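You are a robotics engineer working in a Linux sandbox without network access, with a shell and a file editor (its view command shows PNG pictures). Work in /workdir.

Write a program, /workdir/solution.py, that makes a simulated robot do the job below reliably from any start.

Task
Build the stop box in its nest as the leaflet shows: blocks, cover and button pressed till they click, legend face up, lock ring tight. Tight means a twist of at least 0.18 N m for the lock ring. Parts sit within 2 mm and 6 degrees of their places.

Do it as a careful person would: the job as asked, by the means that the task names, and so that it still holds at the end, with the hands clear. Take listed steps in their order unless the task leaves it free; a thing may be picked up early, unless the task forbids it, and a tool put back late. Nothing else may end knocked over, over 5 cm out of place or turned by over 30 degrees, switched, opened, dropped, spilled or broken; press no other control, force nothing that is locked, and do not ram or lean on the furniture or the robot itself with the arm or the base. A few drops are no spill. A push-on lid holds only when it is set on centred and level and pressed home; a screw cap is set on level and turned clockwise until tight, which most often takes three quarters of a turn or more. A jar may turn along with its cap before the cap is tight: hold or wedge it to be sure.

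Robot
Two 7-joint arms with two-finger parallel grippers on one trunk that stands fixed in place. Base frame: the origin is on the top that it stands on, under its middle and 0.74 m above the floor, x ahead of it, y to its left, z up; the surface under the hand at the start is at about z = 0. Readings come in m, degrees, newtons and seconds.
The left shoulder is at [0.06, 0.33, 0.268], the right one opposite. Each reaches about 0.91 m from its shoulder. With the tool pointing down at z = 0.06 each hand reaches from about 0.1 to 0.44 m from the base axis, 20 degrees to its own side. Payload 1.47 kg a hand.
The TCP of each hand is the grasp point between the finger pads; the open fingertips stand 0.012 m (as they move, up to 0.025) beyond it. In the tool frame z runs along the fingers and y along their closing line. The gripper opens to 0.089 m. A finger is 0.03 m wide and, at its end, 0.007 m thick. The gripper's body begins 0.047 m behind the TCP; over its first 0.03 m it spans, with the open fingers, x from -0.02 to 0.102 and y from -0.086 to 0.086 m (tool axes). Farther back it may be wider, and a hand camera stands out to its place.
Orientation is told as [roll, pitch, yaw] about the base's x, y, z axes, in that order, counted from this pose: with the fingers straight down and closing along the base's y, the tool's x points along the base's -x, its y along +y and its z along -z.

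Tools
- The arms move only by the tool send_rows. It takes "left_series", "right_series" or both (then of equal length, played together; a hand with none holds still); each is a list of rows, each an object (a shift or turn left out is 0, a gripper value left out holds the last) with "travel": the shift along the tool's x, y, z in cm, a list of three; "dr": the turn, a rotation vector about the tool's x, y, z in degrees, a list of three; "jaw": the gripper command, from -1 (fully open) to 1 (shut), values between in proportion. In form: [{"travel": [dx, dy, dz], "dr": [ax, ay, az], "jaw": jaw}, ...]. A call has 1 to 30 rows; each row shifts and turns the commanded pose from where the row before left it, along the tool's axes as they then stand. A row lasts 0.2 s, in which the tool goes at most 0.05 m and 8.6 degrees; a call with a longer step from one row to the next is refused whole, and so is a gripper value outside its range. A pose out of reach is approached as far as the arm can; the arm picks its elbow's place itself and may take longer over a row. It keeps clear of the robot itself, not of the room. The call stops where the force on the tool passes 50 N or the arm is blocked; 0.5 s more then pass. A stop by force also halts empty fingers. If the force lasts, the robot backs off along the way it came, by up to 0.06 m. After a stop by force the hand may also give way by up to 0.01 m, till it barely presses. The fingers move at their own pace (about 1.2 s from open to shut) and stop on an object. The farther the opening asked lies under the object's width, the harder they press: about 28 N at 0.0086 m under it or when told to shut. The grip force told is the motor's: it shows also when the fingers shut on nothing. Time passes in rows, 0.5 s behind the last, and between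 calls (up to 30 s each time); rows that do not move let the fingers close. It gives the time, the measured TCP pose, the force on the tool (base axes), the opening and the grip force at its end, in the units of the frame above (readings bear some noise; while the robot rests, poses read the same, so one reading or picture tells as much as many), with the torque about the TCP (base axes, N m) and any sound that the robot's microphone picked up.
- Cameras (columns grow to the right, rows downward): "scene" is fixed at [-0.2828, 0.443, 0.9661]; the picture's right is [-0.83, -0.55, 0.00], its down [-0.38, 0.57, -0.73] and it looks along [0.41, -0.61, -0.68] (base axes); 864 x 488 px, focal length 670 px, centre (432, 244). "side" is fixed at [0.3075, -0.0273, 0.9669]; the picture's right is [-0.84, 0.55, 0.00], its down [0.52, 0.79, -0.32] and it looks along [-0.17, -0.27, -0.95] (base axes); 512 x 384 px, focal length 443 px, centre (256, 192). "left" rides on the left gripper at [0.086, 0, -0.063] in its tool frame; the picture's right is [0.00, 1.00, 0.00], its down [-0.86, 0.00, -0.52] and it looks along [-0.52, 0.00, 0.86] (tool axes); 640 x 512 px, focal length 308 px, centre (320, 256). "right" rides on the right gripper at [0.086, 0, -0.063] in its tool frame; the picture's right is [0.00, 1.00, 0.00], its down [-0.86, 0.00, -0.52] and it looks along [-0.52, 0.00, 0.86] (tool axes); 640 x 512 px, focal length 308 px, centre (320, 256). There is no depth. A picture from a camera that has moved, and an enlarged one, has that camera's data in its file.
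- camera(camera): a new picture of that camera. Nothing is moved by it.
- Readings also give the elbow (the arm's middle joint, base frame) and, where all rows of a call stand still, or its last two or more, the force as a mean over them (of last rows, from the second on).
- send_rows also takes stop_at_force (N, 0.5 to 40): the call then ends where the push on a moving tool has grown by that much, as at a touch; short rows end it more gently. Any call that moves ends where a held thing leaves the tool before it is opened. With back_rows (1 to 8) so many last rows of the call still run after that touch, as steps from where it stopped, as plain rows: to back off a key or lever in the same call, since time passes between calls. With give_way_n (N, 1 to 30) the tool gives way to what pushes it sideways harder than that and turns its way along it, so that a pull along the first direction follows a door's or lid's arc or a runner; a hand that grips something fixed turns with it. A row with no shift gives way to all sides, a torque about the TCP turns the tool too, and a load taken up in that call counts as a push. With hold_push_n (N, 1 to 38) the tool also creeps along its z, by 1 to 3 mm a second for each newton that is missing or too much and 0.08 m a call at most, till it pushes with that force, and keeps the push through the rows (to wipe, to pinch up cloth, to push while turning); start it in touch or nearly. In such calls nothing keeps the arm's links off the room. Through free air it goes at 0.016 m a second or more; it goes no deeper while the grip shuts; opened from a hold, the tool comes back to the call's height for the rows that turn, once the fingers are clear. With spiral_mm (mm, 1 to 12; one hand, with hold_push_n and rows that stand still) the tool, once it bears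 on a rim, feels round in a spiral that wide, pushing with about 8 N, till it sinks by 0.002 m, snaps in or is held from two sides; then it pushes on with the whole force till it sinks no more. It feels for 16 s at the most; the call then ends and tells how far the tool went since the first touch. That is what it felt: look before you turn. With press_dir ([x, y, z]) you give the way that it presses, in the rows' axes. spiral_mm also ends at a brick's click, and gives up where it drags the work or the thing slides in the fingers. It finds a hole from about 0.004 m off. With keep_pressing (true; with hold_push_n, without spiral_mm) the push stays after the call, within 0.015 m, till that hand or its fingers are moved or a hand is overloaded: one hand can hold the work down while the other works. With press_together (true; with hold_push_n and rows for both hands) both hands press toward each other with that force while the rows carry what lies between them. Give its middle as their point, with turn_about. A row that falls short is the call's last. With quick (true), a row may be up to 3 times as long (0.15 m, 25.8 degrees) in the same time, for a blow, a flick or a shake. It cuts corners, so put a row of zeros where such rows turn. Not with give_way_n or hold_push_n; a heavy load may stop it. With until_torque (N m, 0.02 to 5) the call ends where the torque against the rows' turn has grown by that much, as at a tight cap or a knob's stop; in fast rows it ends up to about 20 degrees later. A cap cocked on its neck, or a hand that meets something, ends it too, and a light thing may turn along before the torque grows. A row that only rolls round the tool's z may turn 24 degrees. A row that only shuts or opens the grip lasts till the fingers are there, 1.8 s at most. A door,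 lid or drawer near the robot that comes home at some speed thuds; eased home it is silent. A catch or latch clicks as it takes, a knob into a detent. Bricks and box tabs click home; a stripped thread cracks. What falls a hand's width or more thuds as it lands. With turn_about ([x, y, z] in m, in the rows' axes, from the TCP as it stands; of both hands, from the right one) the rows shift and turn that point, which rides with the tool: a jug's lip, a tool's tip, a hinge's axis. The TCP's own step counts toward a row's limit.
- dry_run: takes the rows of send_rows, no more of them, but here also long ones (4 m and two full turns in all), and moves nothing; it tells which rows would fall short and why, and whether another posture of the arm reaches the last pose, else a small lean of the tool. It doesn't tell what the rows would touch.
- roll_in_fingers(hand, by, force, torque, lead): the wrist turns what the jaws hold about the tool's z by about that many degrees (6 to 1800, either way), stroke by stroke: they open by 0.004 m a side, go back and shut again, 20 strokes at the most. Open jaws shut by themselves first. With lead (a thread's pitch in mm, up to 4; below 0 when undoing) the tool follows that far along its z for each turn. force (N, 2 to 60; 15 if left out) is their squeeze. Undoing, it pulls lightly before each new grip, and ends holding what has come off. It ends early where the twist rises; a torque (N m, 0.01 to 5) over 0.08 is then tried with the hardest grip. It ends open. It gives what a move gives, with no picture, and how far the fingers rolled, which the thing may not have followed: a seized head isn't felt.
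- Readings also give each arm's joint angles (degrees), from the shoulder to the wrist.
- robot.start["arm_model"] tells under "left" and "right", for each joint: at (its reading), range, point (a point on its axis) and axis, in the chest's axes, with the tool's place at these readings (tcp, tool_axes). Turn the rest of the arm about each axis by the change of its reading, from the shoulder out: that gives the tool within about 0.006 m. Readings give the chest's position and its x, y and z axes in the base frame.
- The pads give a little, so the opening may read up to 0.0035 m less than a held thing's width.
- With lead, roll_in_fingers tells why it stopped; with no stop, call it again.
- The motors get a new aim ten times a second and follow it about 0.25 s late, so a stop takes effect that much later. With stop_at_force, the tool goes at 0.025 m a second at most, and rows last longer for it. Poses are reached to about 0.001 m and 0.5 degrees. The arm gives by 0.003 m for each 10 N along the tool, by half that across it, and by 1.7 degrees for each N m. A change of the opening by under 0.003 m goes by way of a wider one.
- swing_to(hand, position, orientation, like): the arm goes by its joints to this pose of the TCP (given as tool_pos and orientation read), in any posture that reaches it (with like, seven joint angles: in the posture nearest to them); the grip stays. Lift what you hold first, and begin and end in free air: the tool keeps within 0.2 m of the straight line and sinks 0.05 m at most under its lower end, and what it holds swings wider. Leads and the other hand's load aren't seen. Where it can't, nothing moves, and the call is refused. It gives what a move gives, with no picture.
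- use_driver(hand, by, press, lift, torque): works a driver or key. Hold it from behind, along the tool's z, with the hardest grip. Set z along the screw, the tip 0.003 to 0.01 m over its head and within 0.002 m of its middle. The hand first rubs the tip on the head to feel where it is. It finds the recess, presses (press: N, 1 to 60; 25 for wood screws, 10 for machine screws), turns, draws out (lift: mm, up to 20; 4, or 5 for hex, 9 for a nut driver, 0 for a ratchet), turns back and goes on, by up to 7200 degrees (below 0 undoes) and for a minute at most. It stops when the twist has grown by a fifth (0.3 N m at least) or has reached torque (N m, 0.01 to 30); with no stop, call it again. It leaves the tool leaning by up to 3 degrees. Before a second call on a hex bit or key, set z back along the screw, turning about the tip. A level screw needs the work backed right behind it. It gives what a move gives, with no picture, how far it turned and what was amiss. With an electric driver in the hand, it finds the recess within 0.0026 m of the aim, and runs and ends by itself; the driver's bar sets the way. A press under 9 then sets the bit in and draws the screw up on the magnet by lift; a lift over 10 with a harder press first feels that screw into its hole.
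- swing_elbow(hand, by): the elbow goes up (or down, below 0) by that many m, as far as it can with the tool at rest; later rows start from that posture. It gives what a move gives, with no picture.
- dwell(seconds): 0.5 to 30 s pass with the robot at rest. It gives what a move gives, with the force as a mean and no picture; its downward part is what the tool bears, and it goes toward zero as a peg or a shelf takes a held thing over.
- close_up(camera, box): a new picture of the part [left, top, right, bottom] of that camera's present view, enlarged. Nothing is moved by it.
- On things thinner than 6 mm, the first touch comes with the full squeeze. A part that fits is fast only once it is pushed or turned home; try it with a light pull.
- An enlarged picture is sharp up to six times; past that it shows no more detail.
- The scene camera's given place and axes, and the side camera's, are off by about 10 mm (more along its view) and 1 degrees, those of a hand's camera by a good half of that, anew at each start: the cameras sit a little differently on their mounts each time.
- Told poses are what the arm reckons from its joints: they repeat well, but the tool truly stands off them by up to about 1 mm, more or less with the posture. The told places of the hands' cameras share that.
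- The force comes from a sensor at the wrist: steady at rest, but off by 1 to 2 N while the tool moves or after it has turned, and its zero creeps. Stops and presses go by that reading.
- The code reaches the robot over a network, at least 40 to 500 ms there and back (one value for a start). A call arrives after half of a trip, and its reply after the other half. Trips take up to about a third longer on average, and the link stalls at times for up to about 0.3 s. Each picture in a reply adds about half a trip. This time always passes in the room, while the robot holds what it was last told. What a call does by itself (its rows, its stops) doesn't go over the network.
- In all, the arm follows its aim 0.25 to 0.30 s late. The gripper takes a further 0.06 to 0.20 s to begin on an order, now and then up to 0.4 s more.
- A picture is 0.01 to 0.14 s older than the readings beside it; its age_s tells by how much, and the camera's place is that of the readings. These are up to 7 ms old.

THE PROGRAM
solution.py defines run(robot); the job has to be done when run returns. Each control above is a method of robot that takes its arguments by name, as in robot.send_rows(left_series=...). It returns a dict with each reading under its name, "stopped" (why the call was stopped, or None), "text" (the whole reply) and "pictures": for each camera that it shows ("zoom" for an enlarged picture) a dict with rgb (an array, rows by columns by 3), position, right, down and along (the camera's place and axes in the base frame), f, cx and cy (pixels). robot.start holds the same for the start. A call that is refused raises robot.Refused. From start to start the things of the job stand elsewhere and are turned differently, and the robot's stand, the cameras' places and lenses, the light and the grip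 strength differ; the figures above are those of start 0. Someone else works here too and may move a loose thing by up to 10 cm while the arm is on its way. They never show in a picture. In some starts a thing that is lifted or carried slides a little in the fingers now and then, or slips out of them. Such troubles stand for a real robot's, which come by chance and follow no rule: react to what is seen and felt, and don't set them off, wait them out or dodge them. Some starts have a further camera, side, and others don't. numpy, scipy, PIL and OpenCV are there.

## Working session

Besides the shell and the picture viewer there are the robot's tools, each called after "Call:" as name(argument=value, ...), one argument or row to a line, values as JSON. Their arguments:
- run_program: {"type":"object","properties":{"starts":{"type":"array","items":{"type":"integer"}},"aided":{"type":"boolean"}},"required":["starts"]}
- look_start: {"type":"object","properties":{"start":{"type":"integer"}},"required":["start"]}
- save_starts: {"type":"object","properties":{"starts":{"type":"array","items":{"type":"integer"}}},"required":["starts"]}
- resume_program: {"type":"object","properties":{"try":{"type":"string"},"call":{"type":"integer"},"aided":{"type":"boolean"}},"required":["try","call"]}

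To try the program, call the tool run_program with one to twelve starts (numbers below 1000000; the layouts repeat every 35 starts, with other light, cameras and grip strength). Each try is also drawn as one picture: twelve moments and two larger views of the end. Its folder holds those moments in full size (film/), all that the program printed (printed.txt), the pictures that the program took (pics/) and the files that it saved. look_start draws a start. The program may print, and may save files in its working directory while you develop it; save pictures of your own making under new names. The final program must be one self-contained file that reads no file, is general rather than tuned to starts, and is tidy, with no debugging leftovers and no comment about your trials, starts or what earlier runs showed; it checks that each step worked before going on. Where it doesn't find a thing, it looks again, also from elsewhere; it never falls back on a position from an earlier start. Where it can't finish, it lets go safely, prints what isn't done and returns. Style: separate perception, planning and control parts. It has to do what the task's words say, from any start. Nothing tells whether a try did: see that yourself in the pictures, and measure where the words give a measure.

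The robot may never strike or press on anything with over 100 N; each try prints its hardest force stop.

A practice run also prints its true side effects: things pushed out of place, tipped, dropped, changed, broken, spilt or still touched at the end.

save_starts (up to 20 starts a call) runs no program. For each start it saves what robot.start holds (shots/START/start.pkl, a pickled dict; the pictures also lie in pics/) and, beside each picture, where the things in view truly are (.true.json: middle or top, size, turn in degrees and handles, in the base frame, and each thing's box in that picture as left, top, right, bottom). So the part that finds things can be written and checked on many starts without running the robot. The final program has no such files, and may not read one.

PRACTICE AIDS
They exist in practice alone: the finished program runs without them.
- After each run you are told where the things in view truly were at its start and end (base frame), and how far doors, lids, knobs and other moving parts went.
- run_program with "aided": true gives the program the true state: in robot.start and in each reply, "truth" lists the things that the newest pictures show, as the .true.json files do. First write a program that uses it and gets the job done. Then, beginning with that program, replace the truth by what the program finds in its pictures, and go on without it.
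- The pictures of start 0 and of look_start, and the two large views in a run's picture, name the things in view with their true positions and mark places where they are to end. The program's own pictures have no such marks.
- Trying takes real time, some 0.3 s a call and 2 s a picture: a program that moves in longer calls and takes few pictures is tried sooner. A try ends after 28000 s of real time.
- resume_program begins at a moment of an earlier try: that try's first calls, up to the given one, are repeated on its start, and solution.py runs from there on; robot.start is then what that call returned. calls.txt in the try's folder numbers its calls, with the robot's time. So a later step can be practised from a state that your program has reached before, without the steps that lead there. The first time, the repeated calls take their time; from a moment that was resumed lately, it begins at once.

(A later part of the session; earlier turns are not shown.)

```bash
cd /workdir; cat src/45_plan.py; cat dev/log.py; cat dev/t_fault.py; cat dev/lg.sh dev/sub.py dev/ins.py
```

```text
STATIONS = [hand_at(x, y, 380, side, tilt) for x, y, side, tilt in (
    (380, -480, -25, -19), (300, -400, -10, -12), (360, -230, 0, 0), (250, -150, 45, -19), (400, -50, 35, -19),
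    (340, 60, 20, 0))]
MORE_STATIONS = [hand_at(x, y, 380, side, tilt) for x, y, side, tilt in (
    (200, 120, 70, -19), (340, -520, -20, 0), (200, -520, -60, -19))]
PARKING = {"left": hand_at(290, 523, 380, 40), "right": hand_at(290, -523, 380, -40)}
TILT_LIMITS = -72, 32  # beyond these the wrist or the camera would meet the table
LOWEST_TIP = 0.5


def hand_boxes(opening, width=0, load=None):
    """The low and high corners of boxes that fill the hand's half of positive y, as it closes on a width."""
    tip, inner, outer = fingertip(width or opening), width / 2, opening / 2
    held = [moved(load.held, load.kind.solid.corners)] if load else []
    return np.array([((-15, inner, tip - 18), (15, outer + 7, tip)),
                     ((-17.5, inner, tip - 44), (17.5, outer + 13, tip - 18)),
                     ((-19, -40, -50), (19, outer + 26, tip - 44)),
                     ((-22, -60, -100), (22, max(outer + 42, 60), -47)),
                     ((-42, -55, -330), (42, 55, -90)),
                     ((0, -22, -125), (104, 22, -55)),
                     ((100, -22, -125), (118, 22, -70))] + [(part.min(0), part.max(0)) for part in held], float)


def clearance(cloud, tool, boxes):
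    """How far a cloud of points stays from the hand, up to 40; negative where it reaches in."""
    local = moved(inverse(tool), cloud)
    local[:, 1] = np.abs(local[:, 1])
    local = local[((local > boxes[:, 0].min(0) - 40) & (local < boxes[:, 1].max(0) + 40)).all(1), None]
    outside = np.maximum(boxes[:, 0] - local, local - boxes[:, 1])
    return np.min(np.linalg.norm(np.maximum(outside, 0), axis=2) + np.minimum(outside.max(2), 0), initial=40)


def lowest_of_hand(tool, width):
    """The height of the fingertips' lowest corner, or of the rest of the hand less a margin."""
    boxes, up = hand_boxes(width + 4, width), tool[2, :3] * (1, 0, 1)
    heights = (boxes * up).min(1).sum(1) - boxes[:, 1, 1] * abs(tool[2, 1])
    return tool[2, 3] + min(heights[0], heights[1] - 2, heights[2:].min() - 5)


def righting_tilt(held, otherwise=0.0):
    """The tilt of the hand that brings a held part nearest to upright, and the lean that is then left."""
    x, y, z = held[:3, 2]
    wanted, middle = np.degrees(np.arctan2(-x, -z)), np.mean(TILT_LIMITS)
    tilt = np.clip(middle + wrap(wanted - middle) if abs(y) < 0.5 else otherwise, *TILT_LIMITS)
    return tilt, lean(hand_at(0, 0, 0, 0, tilt) @ held)


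@dataclass(eq=False)
class Grasp:
    """How a hand takes a part. A final grasp lets it go straight into the box."""
    side: str
    tool: np.ndarray
    width: float
    opening: float
    final: bool
    merit: float

    def above(self, height):
        """The pose from which the fingers come down on both sides of the part."""
        across = self.tool[:3, 1]
        way = UP - across * across[2]
        return shift(*way * height / way[2]) @ self.tool

    def resembles(self, other):
        return self.side == other.side and self.width == other.width and self.final == other.final \
            and distance(self.tool, other.tool) < 15 and angle_between(self.tool, other.tool) < 12


class Load:
    """A part in a hand. held is its pose in the tool's frame; the fingers centre it as they close."""

    def __init__(self, thing, grasp, tool, width):
        self.kind, self.grasp, self.width = thing.kind, grasp, width
        self.held = shift(*moved(inverse(tool), grasp.tool[:3, 3]) * (1, 0, 1)) @ inverse(grasp.tool) @ thing.pose
        self.upright = lean(thing.pose) < 4

    def tool_for(self, pose):
        return pose @ inverse(self.held)

    def lowered(self, spot, side):
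        """The tool's pose that sets the part down on a spot, as near to upright as it can."""
        tool = hand_at(0, 0, 0, side, righting_tilt(self.held)[0])
        part = Thing(self.kind, tool @ self.held)
        bottom = min(part.cloud[:, 2].min(), lowest_of_hand(tool, self.grasp.width) - 1)
        return shift(*spot - part.middle[:2], -bottom) @ tool


def final_grasps(thing):
    if lean(thing.pose) < 4:
        for (rank, grip), part in product(enumerate(thing.kind.grips), thing.kind.alike(thing.pose)):
            tool = part @ grip.tool
            tool = shift(z=max(0, LOWEST_TIP - lowest_of_hand(tool, grip.width))) @ tool
            yield Grasp("right", tool, grip.width, grip.width + 15, True, 16 - 4 * rank)


def moving_grasps(thing):
    """Grasps by which a part can be carried to the open table, and be turned upright on the way."""
    for faces in thing.kind.faces:
        frame = thing.pose @ faces.frame
        for across, tilt in product((frame[:3, 1], -frame[:3, 1]), (0, 15, -15, 31, -30, -45, -62)):
            slope = np.degrees(np.arcsin(np.clip(across[2], -1, 1)))
            if abs(slope) < 50:
                side = np.degrees(np.arctan2(across[1], across[0])) + 90
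                tool = shift(*frame[:3, 3]) @ turn(z=side) @ turn(x=-slope) @ hand_at(0, 0, 0, 0, tilt)
                tilt_down, lean_left = righting_tilt(inverse(tool) @ thing.pose)
                merit = -0.2 * abs(tilt) - 0.1 * abs(tilt_down) - 0.2 * abs(slope) \
                    - 0.4 * lean_left - 2 * np.clip(lean_left - thing.kind.steady, 0, 10)
                for placed, hold in finger_places(thing, faces, tool, tilt_down):
                    for side, margin in product(("right", "left"), (16, 8)):
                        yield Grasp(side, placed, faces.width, faces.width + margin, False,
                                    merit - 15 * (1 - hold) - 20 * (side == "left") - 0.75 * (16 - margin))


def finger_places(thing, faces, centred, tilt_down):
    """Shifts of a tool from the middle of two faces that keep it off the table, with how well each one holds."""
    points, tip = moved(inverse(centred) @ thing.pose, faces.points), fingertip(faces.width)
    put_down = hand_at(0, 0, 0, 0, tilt_down)
    put_down[2, 3] = -moved(put_down @ inverse(centred) @ thing.pose, thing.kind.solid.corners)[:, 2].min()
    spare = [(lowest_of_hand(tool, faces.width) - least, tool[2])
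             for tool, least in ((centred, LOWEST_TIP), (put_down, -2 if thing.kind.thin else 2))]
    for x in (0, 7, -7, 13, -13, 19, -19):
        deepest = min(14 - tip, *((height + x * up[0]) / -up[2] for height, up in spare))
        for z in deepest - np.array([0, 3, 8, 14]):
            depth = np.minimum(14.5 - np.abs(points[:, 0] - x), np.minimum(z + tip + 1 - points[:, 2], points[:, 2] - z - tip + 34))
            hold = np.mean(np.clip(depth / 3, 0, 1)) * max(1, np.prod(faces.size) / 250)
            if hold > 0.12:
                yield centred @ shift(x, 0, z), np.sqrt(min(hold, 1)) - 0.005 * abs(x)


class Planner:
    """Chooses grasps, free places on the table, viewpoints and routes among the things and the room."""

    def __init__(self, chains):
        self.chains = chains
        self.room = Room([], [])
        self.fixed, self.loose = [], []
        self.failed = []  # grasps that came to nothing

    def obstacles(self, without=None, around=None):
        things = [thing for thing in self.fixed + self.loose if thing is not without]
        cloud = np.vstack([self.room.cloud, *(thing.cloud for thing in things)])
        return cloud if around is None else cloud[np.linalg.norm(cloud[:, :2] - around[:2], axis=1) < 300]

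    def winding(self, side, tool):
        wound = abs(wrap(self.chains[side].bearing(tool) - heading(tool)))
        return 0.01 * wound + 0.3 * max(wound - 130, 0)

    def awkwardness(self, side, tool, boxes, cloud):
        """Lack of room round the hand counts most, then a wrist that is wound up."""
        room = clearance(cloud, tool, boxes)
        return max(20 - room, 0) + 2 * max(4 - room, 0) + 6 * max(-room, 0) + self.winding(side, tool)

    def grasp(self, thing, goal=None, earlier=None):
        """The best grasp of a part, or None. One like the earlier one is preferred.

        goal is the pose that the part has to take, if it may not be turned otherwise.
        """
        cloud, grasps = self.obstacles(thing, thing.middle), [*final_grasps(thing), *moving_grasps(thing)]
        queue = [(-grasp.merit - 6 * bool(earlier and grasp.resembles(earlier)), index, False)
                 for index, grasp in enumerate(grasps)]
        heapq.heapify(queue)
        barred = []
        while queue:
            cost, index, weighed = heapq.heappop(queue)
            grasp = grasps[index]
            if any(grasp.resembles(other) for other in barred):
                continue
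            if not weighed:
                cost += self.awkwardness(grasp.side, grasp.tool, hand_boxes(grasp.opening, grasp.width), cloud)
                cost += 40 * sum(grasp.resembles(other) for other in self.failed)
                if grasp.final and goal is not None:
                    cost += self.winding(grasp.side, goal @ inverse(thing.pose) @ grasp.tool)
                heapq.heappush(queue, (cost, index, True))
            elif self.chains[grasp.side].reaches(grasp.tool):
                grasp.cost = cost  #D
                return grasp
            else:
                barred.append(grasp)
        return None

    def places(self, side, load, near):
        """Poses of the tool that set a held part down where the right hand can take it again, the best first."""
        cloud, boxes = self.obstacles(), hand_boxes(load.grasp.opening, load.grasp.width)
        spots = self.room.cells[::2, ::2].reshape(-1, 2)
        reach = np.linalg.norm(spots - self.chains["right"].foot, axis=1)
        spots = spots[(reach > 250) & (reach < 520) & (spots[:, 0] > 180)]
        room = np.minimum(cKDTree(cloud[:, :2]).query(spots)[0],
                          cKDTree(cloud[cloud[:, 2] > 90, :2]).query(spots)[0] - 40)
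        merits = np.minimum(room, 85) - 0.05 * np.linalg.norm(spots - near[:2, 3], axis=1)
        options = []
        for spot in spots[np.argsort(-merits)[:200:5]]:
            close, tools = self.obstacles(around=spot), [load.lowered(spot, angle) for angle in range(0, 360, 20)]
            for cost, index in sorted((self.awkwardness(side, tool, boxes, close), i) for i, tool in enumerate(tools)):
                if self.chains[side].reaches(tools[index]):
                    if cost < 8:
                        yield tools[index]
                    else:
                        options.append((cost, tools[index]))
                    break
        yield from (tool for _, tool in sorted(options, key=SCORE)[:3])
        yield load.grasp.tool

    def viewpoints(self, point, away, count):
        """Poses from which the right hand looks at a point from different sides, about that far away if it can."""
        cloud, boxes, options = self.obstacles(around=point), hand_boxes(FULL_GAP), []
        for (more, tilt), side in product(((0, -8), (60, 0), (120, -25), (140, 25)), range(0, 360, 30)):
            tool = hand_at(*point, side, tilt) @ shift(z=-away - more)
            cost = self.awkwardness("right", tool, boxes, cloud)
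            if cost < 10 and self.chains["right"].posture(tool) is not None and self.chains["right"].reaches(tool):
                sight = (tool @ CAMERA_MOUNT)[:3, 3] - point
                options.append((cost + 0.05 * more, tool, sight / np.linalg.norm(sight)))

        def merit(choice):
            apart = min(np.linalg.norm(first[2] - second[2]) for first, second in combinations(choice, 2))
            return 50 * min(apart, 0.6) - np.mean([option[0] for option in choice])

        best = max(combinations(options, count), key=merit, default=options)
        return sorted((option[1] for option in best),
                      key=lambda tool: wrap(heading(tool) - self.chains["right"].bearing(tool)))

    def route(self, side, start, goal, gap, load):
        """Poses to swing through from above one pose to above another, or None.

        They are as low as the things allow, and step aside from a tall one before the hand turns.
        """
        chain, cloud, boxes, options = self.chains[side], self.obstacles(), hand_boxes(gap, load=load), []

        def aside(pose):
            ways = pose[:2, 3] - cloud[cloud[:, 2] > min(pose[2, 3], 250), :2]
            way = ways[np.linalg.norm(ways, axis=1).argmin()]
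            return shift(*90 * way / (np.linalg.norm(way) + 1e-6)) @ pose

        for height in ROUTE_HEIGHTS:
            first, last = (at_height(pose, max(height, pose[2, 3])) for pose in (start, goal))
            tall = cloud[cloud[:, 2] > height - 110]
            for stops in ([], [aside(first)], [aside(last)], [aside(first), aside(last)]):
                poses = [first, *stops, last]
                postures = [chain.posture(pose) for pose in poses]
                if all(joints is not None for joints in postures):
                    rooms = [clearance(tall, chain.forward(joints)[0], boxes) for a, b in zip(postures, postures[1:])
                             for joints in np.linspace(a, b, 2 + int(np.abs(b - a).max() / 4))]
                    if min(rooms) >= min(25, max(min(rooms[0], rooms[-1]) - 4, 2)):
                        return poses
                    options.append((min(rooms) - 0.01 * height - len(stops), poses))
        return max(options, key=SCORE, default=(0, None))[1]




import pickle, time, traceback
np.set_printoptions(precision=2, suppress=True, linewidth=200)
LOG = open("log.txt", "w"); VIEWS = []; T0 = time.time()
def vec(T): return np.r_[T[:3, 3], heading(T)]
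def note(*words): print(*words, file=LOG, flush=True)
def log_call(arm, control, arguments, reply):
    if control in ("camera", "close_up"): return
    extra = [l[:110] for l in reply["text"].split("\n") if l.startswith(("heard", "stopped"))]
    rows = arguments.get(arm.side + "_series", [])
    note("   ", reply["t"], arm.side[0], control[:5], len(rows), vec(arm.pose), "F", np.array(arm.reading("contact_force")), "tz", arm.twist,
         "gap %.1f" % arm.gap, arm.reading("grip_force"), "J", np.round(arm.reading("joint angles")).astype(int)[[1, 2, 3, 6]], *extra)
def log_view(arm, picture, tool):
    note("view", len(VIEWS))
    VIEWS.append(dict(f=picture["f"], cx=picture["cx"], cy=picture["cy"], tool=tool, gap=arm.gap, side=arm.side, mount=arm.camera.mount,
                      tint=(arm.camera.table_tint, arm.camera.contrast), truth=arm.readings.get("truth")))
    pickle.dump(VIEWS, open("views.pkl", "wb"))
def log_things(hands):
    for t in hands.planner.loose: note("thing", t.kind.name, vec(t.pose), round(getattr(t, "score", 0), 2))
def log_truth(hands, kind, pose):
    key = {"red block": "red contact", "green block": "green contact", "cover": "box cover", "ring": "lock ring"}.get(kind.name, kind.name)
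    c = moved(pose, kind.solid.middle); VIEWS[-1].setdefault("items", []).append((kind.name, pose)); pickle.dump(VIEWS, open("views.pkl", "wb"))
    ts = [t for t in hands.arm.readings.get("truth") or [] if key in t["name"]]
    if ts:
        t = min(ts, key=lambda t: np.linalg.norm(np.multiply(t["centre"], 1000) - c))
        note("truth", kind.name, "err", c - np.multiply(t["centre"], 1000), "yaw %.1f" % wrap(heading(pose) - t["yaw"], kind.period or 360), "tilt", t["tilt"], "lean %.1f" % lean(pose), t["foot_top_z"])
_run = run
def run(robot):
    try: _run(robot)
    except Exception: note(traceback.format_exc()); raise
    finally: note("real time %.0f" % (time.time() - T0))


# Practice only: makes carried parts fall, to exercise the recovery.
_Hands = Hands
class Hands(_Hands):
    def survey(self, kinds):
        nest = _Hands.survey(self, kinds)
        self.rng = np.random.default_rng(int(self.arm.camera.mount[0, 3] * 1e5) + FAULT_SEED)
        names = FAULT_KINDS or list(self.rng.choice(["red block", "green block", "gland", "cover", "legend", "ring", "button"], FAULT_COUNT, replace=False))
        self.faults = {n: int(self.rng.choice(FAULT_WHEN)) for n in names}
        note("FAULTS", self.faults)
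        return nest
    def check_load(self):
        load, arm = self.load, self.arm
        if load and load.grasp.final and load.kind.name in self.faults:
            self.faults[load.kind.name] -= 1
            if self.faults[load.kind.name] <= 0:
                del self.faults[load.kind.name]
                note("FAULT", load.kind.name, vec(arm.pose))
                high = arm.pose[2, 3] > 140
                way = self.rng.uniform(-24, 24, 2) * high
                rows = arm.rows([shift(*way, 3) @ arm.aim @ turn(*self.rng.uniform(-1, 1, 3) * (14, 14, 20) * high)], 8, 5)
                rows[0]["jaw"] = arm.jaw(load.width + 6)
                arm.play(rows); arm.set_gap(load.width + 6); arm.follow(shift(z=0 if high else 40) @ arm.aim); arm.set_gap(0)
        _Hands.check_load(self)
#!/bin/bash
# lg.sh run [pattern-from] [lines]: condensed log
f=/workdir/runs/$1/log.txt
grep -v "option\|  marks\|^thing\|^view\|^settle" $f | sed 's/stopped in row \([0-9]*\) ([a-z]* hand): \(.\{22\}\).*/STOP \2/; s/  */ /g; s/ r send_/ /; s/ tz [-0-9.]*//' | awk -v p="$2" -v n="${3:-60}" '($0 ~ p || on){on=1; if(c++<n) print}' | cut -c1-170
def sub(p,*pairs):
    p='/workdir/'+p; s=open(p).read()
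    for a,b in zip(pairs[::2],pairs[1::2]):
        assert s.count(a)==1,(p,a,s.count(a))
        s=s.replace(a,b)
    open(p,'w').write(s)
import sys,re,glob,numpy as np
np.set_printoptions(precision=1,suppress=True,linewidth=200,floatmode='fixed')
LIM={'block':3.5,'gland':5,'cover':3.5,'legend':6,'ring':1.5,'button':6}
def nums(s): return [float(x) for x in re.findall(r'-?\d+\.?\d*(?:e-?\d+)?',s.replace('float64',''))]
def load(runs):
    out={}
    for d in sorted(sum((glob.glob(f'/workdir/runs/{r}_start*') for r in runs),[])):
        L=open(d+'/log.txt').read().split('\n'); cur=None; name='zz'; view=None
        for i,l in enumerate(L):
            if l.startswith('STEP'): name=l[5:]
            if l.startswith('view'): view=int(l[5:])
            m=re.match(r'\s+[\d.]+ r \w+ \d+ \[([^\]]*)\]',l)
            if m: pose=nums(m[1])
            if l.startswith('fit '+name) and L[i+1].startswith(('fit rim','fit cover')) and not L[i+2].startswith('fit'):
                cur=dict(run=d.split('/')[-1],view=view,fit=nums(l[l.index('['):]),box=nums(L[i+1][L[i+1].index('['):]),tries=[],pose=pose,truth=L[i+2][L[i+2].find('['):] if L[i+2].startswith('truth') else '')
                out.setdefault(name.split()[-1],[]).append(cur)
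            if l.startswith('insert') and cur: cur['tries'].append(nums(l)+pose)
    return out
if __name__=='__main__':
  for n,cs in load(sys.argv[1:]).items():
    print(n)
    for c in cs:
        w=next((k for k,t in enumerate(c['tries']) if t[2]<LIM[n]),None); f=c['fit']; b=c['box']
        print('  ',c['run'].replace('start','s'),'fit x %.1f y %.1f z %.1f p %.1f sh %.2f'%(f[0],f[1],f[2],f[4],f[6]),'box %.1f %.1f %.1f'%(b[0],b[1],b[5]),'hd %d'%c['pose'][3],'win',w,None if w is None else np.array(c['tries'][w][:3]),c['truth'][:22])
```

```bash
cd /workdir; cat dev/cal2.py dev/y1.py dev/devlib.py dev/mv.py; cd dev; python3 ins.py 033 | cut -c1-150
```

```text
from cal1 import *
import devlib
BL=[('red block',-16.2),('green block',0),('red block',16.2)]
def runinfo2(run):
    L=open(f'/workdir/runs/{run}/log.txt').read().split('\n'); i=-1; k=-1; aims=[]; last=None
    for l in L:
        if l.startswith('view'): i=int(l.split()[1])
        if l.startswith('STEP'): k+=1
        if k>=0 and (l.startswith('fit rim') or l.startswith('box') or l.startswith('fit cover') and k>4) and not any(a[0]==k for a in aims): aims.append((k,i))
    return aims
def scene(k,nest,v):
    seated=[Thing(KINDS[n],nest@shift(x,0,10)) for n,x in BL[:k]]
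    if k>3: seated.append(Thing(KINDS['gland'],nest@shift(32.5,0,14.5)))
    for kk,n,z in ((4,'cover',29),(5,'legend',62),(6,'ring',65)):
        if k>kk: seated.append(Thing(KINDS[n],nest@shift(z=z)))
    held=[Thing(KINDS[n],T) for n,T in v.info.get('items',[])]
    marks=[t for t in seated if t.kind.name=='cover'] or [Thing(KINDS['rim'],nest),Thing(KINDS['slot'],nest)]+seated[:3]
    return marks,seated+held
def one(run,mount=None,nest=None):
    cal,_,n0=runinfo(run); nest=n0 if nest is None else nest; V,get=run_views(run); out=run[2:3]+'/'+run[9:].ljust(3); D=[]
    for k,i in runinfo2(run):
        v=get(i,mount); marks,things=scene(k,nest,v); N=[]; devlib.note=lambda *a: N.append(a)
        b=measure_box(v,nest,marks,things); d=N[-1][1]
        out+='|%d %4.1f %4.1f %.1f'%(k,d[0],d[1],N[-1][3].max()); D.append((k,*d[:2],N[-1][3].max()))
    return out,D
if __name__=='__main__':
    for o,_ in Pool(2).map(one,sorted(os.path.basename(p) for p in glob.glob('/workdir/runs/03[03]_*'))): print(o)
from devlib import *
k=KINDS['legend']
for run in sorted(os.path.basename(p) for p in glob.glob('/workdir/runs/033_*')):
    V,get=run_views(run); out=run
    for i,x in enumerate(V):
        for n,T in x.get('items',[]):
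            if n=='legend':
                v=get(i); A=np.arange(-30,30.1,1); m=marks_seen([v],k,[T@turn(z=a) for a in A])
                out+=' | %d z%.0f %.0f (%.2f)'%(i,T[2,3],heading(T)+A[m.argmax()],m.max())
    print(out)
import glob
from common import *
np.set_printoptions(precision=2,suppress=True,linewidth=170)
for _f in sorted(glob.glob('/workdir/src/[0-9]*.py')): exec(compile(open(_f).read(),_f,'exec'))
def pic_tool(p):
    T=np.eye(4); u,_,vt=np.linalg.svd(np.column_stack([p['right'],p['down'],p['along']])); T[:3,:3]=u@vt; T[:3,3]=np.array(p['position'])*1000
    return T@inverse(CAMERA_MOUNT)
def draw(v,items,flip=True):
    im=np.ascontiguousarray(v.rgb.copy())
    for solid,pose,*scr in items:
        e=v.edges(solid,pose,*scr)
        for u,o in zip(e.pixels,e.outline): cv2.circle(im,tuple(np.round(u*16).astype(int)),14,(255,0,255) if o else (0,255,255),-1,cv2.LINE_AA,4)
    return im[::-1,::-1] if flip else im
class Cam(Camera):
    def __init__(s,m=None): Camera.__init__(s); s.mount=CAMERA_MOUNT if m is None else m
def LV(run,name,cam):
    d=pickle.load(open(f'/workdir/runs/{run}/{name}.pkl','rb')); return View(d,d['tool'],d['gap'],cam)
def things(run): return pickle.load(open(f'/workdir/runs/{run}/things.pkl','rb'))
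def vec(T): return np.r_[T[:3,3],turn_between(np.eye(4),T)]
import os
RUN={int(p.split('start')[-1]):os.path.basename(p) for p in sorted(glob.glob('/workdir/runs/02[1-4]_start*'))}
def has(run,n): return os.path.exists(f'/workdir/runs/{run}/{n}.pkl')
def tpose(t): return shift(t['centre'][0]*1000,t['centre'][1]*1000,0)@turn(z=t['yaw'])
BUNDLE=pickle.load(open('/workdir/dev/bundle.pkl','rb'))
def truecam(s):
    c=Cam(CAMERA_MOUNT@motion(BUNDLE[s][:6])); c.learn_colours([LV(RUN[s],n,c) for n in ('s2','s3','s5')]); return c
def true_parts(s):
    out=[]
    for t in things(RUN[s]):
        n=t['name']
        for key,name,solid in (('red contact','red block',BLOCK),('green contact','green block',BLOCK),('gland','gland',GLAND),('box cover','cover',COVER),('legend','legend',LEGEND),('lock ring','ring',RING),('mushroom','button',BUTTON),('box base','nest',NEST)):
            if key in n:
                T=tpose(t)
                if name=='gland': T=T@shift(-12,0,0)
                if name=='legend': T[2,3]=16
                if name=='cover': T[2,3]=0
                if not any(o[0]==name and distance(o[2],T)<8 for o in out): out.append((name,solid,T))
    return out
PAL=np.array([(150,200,170),(255,0,0),(0,120,0),(255,220,0),(60,60,200),(255,255,255),(30,70,70),(150,100,60),(0,0,0),(120,0,120)],np.uint8)
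def crop(v,pt,half=45,size=200,labels=True,items=()):
    c=v.project(np.array(pt,float)); o=c-half; k=size/(2*half)
    M=np.array([[k,0,-k*o[0]],[0,k,-k*o[1]]])
    im=cv2.warpAffine(v.rgb,M,(size,size),flags=cv2.INTER_CUBIC)
    for S,T in items:
        for u in v.edges(S,T).pixels: cv2.circle(im,tuple(np.round((u-o)*k*16).astype(int)),12,(255,0,255),-1,cv2.LINE_AA,4)
    if not labels: return im[::-1,::-1]
    return np.vstack([im[::-1,::-1],cv2.warpAffine(PAL[v.colours],M,(size,size),flags=cv2.INTER_NEAREST)[::-1,::-1]])
def chains():
    d,_=load(0); chest=shift(*np.multiply(d['chest position'],1000)); chest[:3,:3]=np.transpose(d['chest axes'])
    return {side:Chain(d['arm_model'][side],chest) for side in ('right','left')}
def note(*a):
    if VERBOSE: print(*a)
VERBOSE=False
def run_views(run):
    """Views of a logged run, by index."""
    d=f'/workdir/runs/{run}'; V=pickle.load(open(d+'/views.pkl','rb'))
    files=[f for f in sorted(glob.glob(d+'/pics/*.png')) if not os.path.basename(f).startswith('000')]
    def get(i,mount=None):
        v=V[i]; cam=Cam(V[-1]['mount'] if mount is None and v['side']=='right' else mount)
        cam.table_tint,cam.contrast=next((x['tint'] for x in V[::-1] if x['side']==v['side']))
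        w=View(dict(v,rgb=cv2.imread(files[i])[...,::-1].copy()),v['tool'],v['gap'],cam); w.info=v; return w
    return V,get
from devlib import *
# mv.py run:i run:j ... : show views from several runs
ims=[]
for a in sys.argv[1:]:
    run,i=a.split(':'); r,s=run.split('/'); V,get=run_views(f'{r}_start{s}'); v=get(int(i))
    im=draw(v,[(KINDS[n].solid,T) for n,T in v.info.get('items',[])]).copy(); cv2.putText(im,a,(5,20),0,.7,(255,255,255),2); ims.append(im)
save('o.png',montage(ims,3 if len(ims)!=4 else 2,(560,448) if len(ims)>2 else None))
block
   033_s36 fit x -0.1 y -0.0 z 0.0 p -0.1 sh 0.99 box -0.2 -1.5 -0.1 hd -89 win 0 [0.0 0.0 0.5] 
   033_s36 fit x -0.0 y -0.1 z -0.3 p -0.2 sh 0.98 box 0.3 0.0 0.1 hd -90 win 0 [0.0 0.0 0.7] 
   033_s36 fit x -0.0 y -0.0 z -0.4 p -0.2 sh 0.96 box -0.2 0.0 0.1 hd -90 win 0 [0.0 0.0 0.7] 
   033_s38 fit x -0.0 y -0.2 z -0.1 p 0.1 sh 0.91 box -0.4 -0.4 -0.1 hd -90 win 0 [0.0 0.0 0.6] 
   033_s38 fit x -0.1 y -0.1 z -0.4 p -0.2 sh 0.96 box -0.0 -0.1 0.1 hd -90 win 0 [0.0 0.0 1.1] 
   033_s38 fit x -0.0 y -0.1 z 1.3 p 0.1 sh 0.90 box 0.1 0.4 -0.1 hd -89 win 0 [0.0 0.0 0.6] 
   033_s40 fit x -0.1 y -0.0 z -0.1 p -0.1 sh 0.98 box 0.1 0.1 -0.2 hd -90 win 0 [0.0 0.0 0.2] 
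   033_s40 fit x -0.0 y -0.2 z -0.1 p -0.0 sh 0.85 box 0.2 0.3 -0.1 hd -90 win 0 [0.0 0.0 0.6] 
   033_s40 fit x 0.3 y -0.1 z -0.4 p 0.0 sh 0.82 box -0.0 -0.1 -0.0 hd -90 win 0 [0.0 0.0 0.9] 
   033_s46 fit x -0.1 y -0.3 z -0.4 p -0.4 sh 0.89 box -0.2 -0.8 -0.0 hd -89 win 0 [0.0 0.0 0.9] 
   033_s46 fit x -0.0 y -0.2 z -0.2 p -0.0 sh 0.91 box 0.3 0.1 -0.1 hd -89 win 0 [0.0 0.0 0.2] 
   033_s46 fit x -2.0 y -0.3 z 1.0 p 2.0 sh 0.81 box -0.0 -0.2 0.2 hd -89 win 3 [-0.4  0.7  0.4] 
   033_s49 fit x -0.1 y -0.2 z 2.1 p -0.1 sh 0.94 box -0.2 -0.1 -0.1 hd -89 win 0 [0.0 0.0 1.2] 
   033_s49 fit x -0.0 y -0.1 z -0.8 p -0.1 sh 0.98 box 0.3 0.1 0.1 hd -90 win 1 [-0.8  0.0  1.3] 
   033_s49 fit x 0.0 y -0.1 z 1.5 p 0.1 sh 0.98 box -0.0 -0.1 -0.1 hd -89 win 1 [-0.8  0.0  1.1] 
   033_s50 fit x -0.1 y 0.0 z -0.6 p -0.1 sh 0.98 box -0.1 -1.2 -0.2 hd -89 win 0 [0.0 0.0 0.8] 
   033_s50 fit x -0.0 y 0.0 z -0.6 p 0.0 sh 0.98 box 0.1 0.3 -0.0 hd -90 win 0 [0.0 0.0 0.7] 
   033_s50 fit x 0.1 y -0.0 z -0.5 p 0.3 sh 0.93 box -0.1 -0.2 0.1 hd -89 win 0 [0.0 0.0 0.6] 
   033_s51 fit x -0.0 y -0.3 z -0.6 p 0.1 sh 0.91 box -0.4 -1.1 -0.1 hd -89 win 2 [0.8 0.0 0.8] 
   033_s51 fit x 0.0 y -0.2 z -0.5 p 0.1 sh 0.93 box -0.1 -0.9 0.0 hd -90 win 0 [0.0 0.0 0.8] 
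   033_s51 fit x 0.1 y -0.4 z -0.2 p 0.4 sh 0.91 box 0.3 -0.1 0.1 hd -89 win 0 [0.0 0.0 0.5] 
   033_s54 fit x 0.0 y -0.2 z -0.4 p 0.4 sh 0.97 box -0.5 -0.6 -0.1 hd -90 win 0 [0.0 0.0 0.3] 
   033_s54 fit x 0.0 y -0.0 z -0.6 p 0.3 sh 0.98 box 0.5 -0.2 0.2 hd -89 win 0 [0.0 0.0 1.0] 
   033_s54 fit x 0.1 y -0.1 z -0.6 p 0.2 sh 0.99 box 0.3 -0.3 -0.1 hd -90 win 0 [0.0 0.0 0.6] 
   033_s58 fit x -0.0 y -0.1 z -0.2 p 0.1 sh 0.85 box -0.3 -1.1 -0.1 hd -90 win 0 [0.0 0.0 0.6] 
   033_s58 fit x -0.1 y -0.1 z 4.2 p -0.2 sh 0.94 box 0.4 -0.1 -0.1 hd -89 win 0 [0.0 0.0 0.8] 
   033_s58 fit x -0.2 y -0.1 z -0.1 p 0.5 sh 0.85 box 0.0 -0.1 -0.1 hd -90 win 0 [0.0 0.0 0.5] 
   033_s62 fit x -0.0 y -0.2 z -0.5 p 0.1 sh 0.91 box -0.1 -0.2 -0.0 hd -89 win 0 [0.0 0.0 0.9] 
   033_s62 fit x -0.0 y -0.2 z -0.8 p 0.1 sh 0.91 box -0.0 -0.2 0.0 hd -89 win 0 [0.0 0.0 1.1] 
   033_s62 fit x 0.0 y -0.1 z -0.6 p 0.2 sh 0.85 box 0.0 -0.2 -0.0 hd -89 win 1 [-0.8  0.0  0.9] 
   033_s66 fit x -0.1 y -0.1 z -0.1 p -0.1 sh 0.98 box -0.3 -0.8 -0.1 hd -89 win 0 [0.0 0.0 0.5] 
   033_s66 fit x 0.0 y -0.2 z -0.1 p 0.2 sh 0.89 box 0.3 0.5 0.0 hd -89 win 0 [0.0 0.0 0.6] 
   033_s66 fit x 0.1 y -0.3 z 0.3 p 0.3 sh 0.93 box -0.0 -0.7 0.0 hd -90 win 1 [-0.8  0.0  0.0] 
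   033_s68 fit x -0.0 y -0.1 z -0.1 p 0.1 sh 0.92 box -0.3 0.1 -0.2 hd -90 win 0 [0.0 0.0 0.3] 
   033_s68 fit x -0.0 y -0.0 z -0.5 p -0.0 sh 0.94 box 0.1 0.1 0.1 hd -90 win 0 [0.0 0.0 0.8] 
   033_s68 fit x 0.2 y 0.1 z -0.6 p -0.3 sh 0.84 box 0.2 0.4 0.0 hd -90 win 0 [0.0 0.0 1.0] 
gland
   033_s36 fit x 5.8 y -0.2 z -7.9 p 3.7 sh 0.37 box 0.0 0.0 0.0 hd -89 win None None 
   033_s36 fit x 6.3 y 0.1 z -8.4 p 5.5 sh 0.40 box 0.0 0.0 0.0 hd -89 win None None 
   033_s36 fit x 5.3 y -0.2 z -6.0 p 3.7 sh 0.40 box 0.0 0.0 0.0 hd -89 win None None 
   033_s36 fit x 0.1 y -0.0 z -0.2 p -0.7 sh 0.85 box 0.0 0.0 0.0 hd -89 win 0 [0.0 0.0 0.8] 
   033_s38 fit x 0.3 y 0.1 z -1.4 p -1.1 sh 0.48 box 0.3 -0.5 0.0 hd 89 win None None 
   033_s38 fit x 0.4 y 0.0 z -0.1 p 2.2 sh 0.45 box -0.5 -0.5 -0.0 hd 89 win None None 
   033_s38 fit x -0.6 y 0.1 z 0.6 p 1.4 sh 0.39 box -0.2 -0.4 0.1 hd 89 win None None 
   033_s38 fit x 0.1 y -0.2 z -0.0 p -0.0 sh 0.89 box 0.8 -0.3 0.1 hd 89 win 2 [0.8 0.0 0.6] 
   033_s40 fit x 0.0 y -0.2 z 0.2 p 7.6 sh 0.74 box 0.1 -0.1 -0.0 hd 90 win 0 [0.0 0.0 1.4] 
   033_s46 fit x -0.1 y -0.0 z -0.1 p 0.2 sh 0.86 box -0.4 -0.6 -0.1 hd 90 win 0 [0.0 0.0 0.6] 
   033_s49 fit x 1.6 y 0.0 z -1.9 p 5.2 sh 0.48 box -0.4 0.3 -0.2 hd 89 win None None 
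   033_s49 fit x 0.1 y 0.2 z 0.7 p 3.4 sh 0.47 box 0.1 0.5 0.1 hd 89 win None None 
   033_s49 fit x 0.0 y 0.1 z 0.9 p 3.9 sh 0.49 box -0.5 0.2 0.1 hd 89 win None None 
   033_s49 fit x 1.7 y -0.1 z -2.4 p 6.3 sh 0.51 box -0.2 0.2 -0.0 hd 90 win None None 
   033_s49 fit x 0.6 y -0.1 z -0.4 p 1.5 sh 0.46 box 0.5 -0.2 -0.1 hd 89 win None None 
   033_s49 fit x 0.9 y -0.0 z -0.6 p 3.2 sh 0.49 box 0.2 -0.2 0.2 hd 89 win None None 
   033_s50 fit x 5.2 y -0.0 z -6.3 p 16.2 sh 0.64 box 0.0 0.0 0.0 hd -90 win 0 [0.0 0.0 1.1] 
   033_s51 fit x 0.2 y -0.2 z -0.1 p -0.3 sh 0.93 box -0.1 0.7 -0.4 hd 90 win None None 
   033_s51 fit x 0.1 y -0.0 z -0.2 p -0.1 sh 0.92 box 0.2 0.1 -0.3 hd 89 win None None 
   033_s51 fit x 0.1 y -0.0 z -0.1 p -0.0 sh 0.89 box 0.1 0.0 0.3 hd 89 win 8 [2.0 0.0 0.7] 
   033_s54 fit x 0.2 y -0.1 z -0.4 p 0.3 sh 0.81 box -0.1 0.4 0.1 hd 90 win 0 [0.0 0.0 0.5] 
   033_s58 fit x -0.6 y -0.1 z -0.0 p 0.6 sh 0.81 box 0.0 0.1 0.4 hd 89 win 0 [0.0 0.0 1.2] 
   033_s62 fit x 0.0 y -0.1 z -0.5 p 0.1 sh 0.89 box -0.1 -0.7 -0.1 hd 90 win 0 [0.0 0.0 0.9] 
   033_s66 fit x -0.1 y -0.1 z -0.0 p 0.2 sh 0.91 box -0.2 -0.5 0.0 hd 89 win None None 
   033_s66 fit x -0.1 y -0.2 z -0.3 p 0.2 sh 0.89 box -0.6 0.0 -0.0 hd 89 win 2 [0.8 0.0 0.6] 
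   033_s68 fit x 0.0 y -0.0 z -0.6 p -0.0 sh 0.80 box 0.0 0.0 0.0 hd -89 win 0 [0.0 0.0 1.0] 
cover
   033_s36 fit x -0.3 y -0.1 z -0.1 p 0.3 sh 0.98 box 0.9 0.3 0.1 hd 0 win 0 [0.0 0.0 1.1] 
   033_s38 fit x -0.2 y -0.1 z -0.5 p 0.4 sh 1.00 box 0.4 0.7 -0.1 hd 0 win 0 [0.0 0.0 0.6] 
   033_s40 fit x -0.3 y -0.1 z 0.1 p 0.5 sh 1.00 box -0.7 -0.3 0.1 hd 0 win 0 [0.0 0.0 0.6] 
   033_s46 fit x -0.2 y 0.0 z 0.1 p 0.4 sh 0.99 box -0.0 -0.1 0.1 hd 0 win 0 [0.0 0.0 3.3] 
   033_s50 fit x -0.3 y 0.0 z -0.1 p 0.6 sh 1.00 box 0.1 0.5 -0.0 hd 0 win 0 [0.0 0.0 0.9] 
   033_s51 fit x -0.0 y -0.2 z -0.7 p -0.1 sh 1.00 box 0.3 0.0 0.1 hd 0 win 0 [0.0 0.0 1.8] 
   033_s54 fit x 0.0 y -0.2 z -0.6 p 0.4 sh 1.00 box 0.4 -0.2 0.0 hd 0 win None None 
   033_s54 fit x 0.0 y 0.0 z -0.0 p 0.1 sh 1.00 box 0.1 -0.3 0.1 hd 0 win 4 [-0.7 -1.2  1.0] 
   033_s58 fit x -0.5 y 0.0 z 5.4 p 0.9 sh 1.00 box 0.1 -0.5 -0.1 hd 0 win 1 [-0.8  0.0  0.5] 
   033_s62 fit x -0.4 y -0.1 z -0.8 p 0.6 sh 0.95 box -0.2 0.3 0.1 hd 0 win 0 [0.0 0.0 2.2] 
   033_s66 fit x -0.4 y -0.2 z 3.8 p 0.4 sh 1.00 box 0.1 0.2 -0.0 hd 0 win 0 [0.0 0.0 0.7] 
   033_s68 fit x -0.3 y 0.0 z -0.2 p 0.3 sh 1.00 box -0.0 0.0 0.1 hd 0 win 1 [-0.8  0.0  1.3] 
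legend
   033_s36 fit x -0.1 y -0.2 z -0.2 p -0.1 sh 0.92 box -0.1 0.4 -0.3 hd 15 win 0 [0.0 0.0 3.2] 
   033_s38 fit x -0.1 y -0.1 z -0.2 p -0.1 sh 0.90 box -0.4 0.3 0.0 hd 60 win 0 [0.0 0.0 2.8] 
   033_s40 fit x -0.1 y 0.1 z -0.4 p 0.2 sh 0.86 box -0.1 0.1 -0.1 hd 0 win 0 [0.0 0.0 3.2] 
   033_s46 fit x -0.1 y -0.1 z -0.1 p -0.2 sh 0.97 box -0.4 0.7 0.1 hd 0 win 0 [0.0 0.0 3.9] 
   033_s50 fit x -0.1 y 0.0 z -0.5 p -0.1 sh 0.93 box -0.3 -0.2 0.1 hd 60 win 0 [0.0 0.0 4.2] 
   033_s51 fit x 0.1 y -0.3 z -0.6 p -0.7 sh 0.94 box 0.1 -0.8 0.3 hd 59 win None None 
   033_s51 fit x -0.2 y 0.0 z 0.1 p 0.9 sh 0.96 box 0.0 -0.1 0.1 hd 59 win None None 
   033_s51 fit x -0.1 y 0.0 z -0.0 p 0.1 sh 0.95 box 0.1 -0.2 -0.2 hd 59 win None None 
   033_s51 fit x 0.1 y -0.2 z -0.2 p -0.7 sh 0.99 box 0.2 0.0 0.1 hd 44 win None None 
   033_s51 fit x -0.0 y -0.0 z 0.1 p 0.1 sh 0.99 box 0.2 0.1 -0.1 hd 44 win None None 
   033_s51 fit x -0.1 y -0.0 z 0.1 p 0.2 sh 0.99 box -0.4 0.0 -0.0 hd 44 win 12 [ 1.0 -1.7  0.3] 
   033_s54 fit x -0.1 y -0.1 z -0.8 p -0.2 sh 0.96 box -0.8 1.4 -0.3 hd 0 win 2 [0.8 0.0 3.9] 
   033_s58 fit x -0.1 y -0.1 z -0.2 p 0.0 sh 0.92 box -1.1 0.7 -0.2 hd 0 win 0 [0.0 0.0 3.5] 
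   033_s62 fit x -0.1 y -0.1 z -0.8 p 0.2 sh 0.92 box 0.2 0.2 0.0 hd 45 win 0 [0.0 0.0 4.1] 
   033_s66 fit x -0.1 y -0.1 z -0.5 p 0.1 sh 0.88 box 0.2 0.9 -0.2 hd 44 win 0 [0.0 0.0 3.4] 
   033_s68 fit x -0.1 y -0.1 z -0.9 p 0.1 sh 0.88 box -0.6 -0.1 0.3 hd 0 win 0 [0.0 0.0 3.9] 
ring
   033_s36 fit x -0.1 y -0.1 z 0.1 p 0.2 sh 0.91 box 0.1 -0.3 0.3 hd 0 win 0 [0.0 0.0 0.2] 
   033_s38 fit x -0.1 y -0.2 z -0.7 p 0.3 sh 0.92 box 0.1 -0.1 -0.0 hd 45 win None None 
   033_s38 fit x -0.1 y -0.0 z 1.9 p 0.5 sh 0.90 box 0.4 1.7 0.4 hd 45 win None None 
   033_s38 fit x 0.1 y -0.0 z -0.1 p -0.6 sh 0.91 box -0.4 -0.5 0.0 hd 44 win None None 
   033_s38 fit x -0.1 y -0.2 z -0.7 p 0.4 sh 0.95 box 0.1 0.0 -0.0 hd 44 win 0 [ 0.0  0.0 -3.7] 
   033_s40 fit x -0.1 y -0.1 z 0.1 p 0.4 sh 0.87 box 0.1 0.4 -0.0 hd -15 win 0 [0.0 0.0 0.3] 
   033_s46 fit x -0.1 y -0.0 z -0.1 p 0.4 sh 0.93 box 0.1 0.1 -0.3 hd 0 win 0 [0.0 0.0 0.3] 
   033_s50 fit x 0.0 y 0.0 z -0.3 p -0.1 sh 0.91 box 0.1 0.2 -0.2 hd 45 win 0 [0.0 0.0 0.1] 
   033_s51 fit x 0.1 y -0.2 z -0.3 p -0.1 sh 0.94 box -0.1 0.1 0.1 hd 44 win None None 
   033_s51 fit x 0.1 y 0.0 z 0.5 p -0.1 sh 0.90 box 0.4 0.0 -0.1 hd 45 win 0 [0.0 0.0 0.7] 
   033_s54 fit x 0.1 y -0.1 z -0.5 p -0.1 sh 0.87 box 0.2 0.2 0.1 hd 0 win 0 [0.0 0.0 0.1] 
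   033_s58 fit x 0.0 y -0.1 z 2.6 p 0.2 sh 0.96 box 0.1 -0.1 0.0 hd 0 win 0 [0.0 0.0 0.4] 
   033_s62 fit x -0.1 y -0.1 z -1.0 p 0.2 sh 0.92 box -0.0 0.1 -0.1 hd 45 win 0 [0.0 0.0 0.7] 
   033_s66 fit x -0.1 y -0.2 z -0.1 p 0.3 sh 0.91 box -0.2 -0.1 0.1 hd 44 win 0 [0.0 0.0 0.2] 
   033_s68 fit x -0.1 y -0.0 z -0.5 p 0.3 sh 0.91 box 0.3 0.1 -0.3 hd 0 win 0 [0.0 0.0 0.6] 
button
   033_s36 fit x -0.4 y -0.2 z -0.5 p 0.6 sh 0.96 box -0.3 0.5 -0.8 hd 0 win 0 [0.0 0.0 3.1] 
   033_s40 fit x -0.4 y -0.2 z -0.0 p 1.5 sh 0.96 box 0.1 -0.6 -0.7 hd -15 win 1 [-0.8  0.0  2.9] 
   033_s46 fit x -0.1 y -0.1 z -0.5 p 0.2 sh 0.98 box -0.3 0.5 -0.7 hd 0 win 0 [0.0 0.0 3.0] 
   033_s50 fit x -0.2 y -0.0 z -0.8 p 0.3 sh 0.94 box -0.4 -0.4 -0.6 hd 44 win 1 [-0.8  0.0  2.8] 
   033_s51 fit x -0.1 y -0.2 z -1.2 p 0.1 sh 0.98 box -0.4 0.4 -0.3 hd 44 win None None 
   033_s51 fit x -0.1 y -0.0 z 0.1 p 0.1 sh 0.98 box -0.3 -0.2 0.5 hd 44 win 6 [ 0.7 -1.2  2.8] 
   033_s54 fit x -0.1 y -0.3 z -0.9 p 0.2 sh 0.99 box -0.2 -0.3 -0.5 hd 0 win 1 [-0.8  0.0  3.6] 
   033_s58 fit x -0.2 y -0.2 z -0.9 p 0.4 sh 0.98 box 0.3 0.5 -0.7 hd 0 win 0 [0.0 0.0 2.8] 
   033_s62 fit x -0.2 y -0.1 z -0.8 p 0.3 sh 0.92 box -0.5 0.5 -0.6 hd 45 win 0 [0.0 0.0 2.6] 
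   033_s66 fit x -0.2 y -0.2 z -0.6 p 0.3 sh 0.95 box 0.2 0.1 -0.7 hd 44 win 1 [-0.8  0.0  3.1] 
   033_s68 fit x -0.1 y -0.1 z -0.4 p 0.3 sh 0.98 box -0.2 -0.3 -0.7 hd 0 win 1 [-0.8  0.0  3.3] 
```

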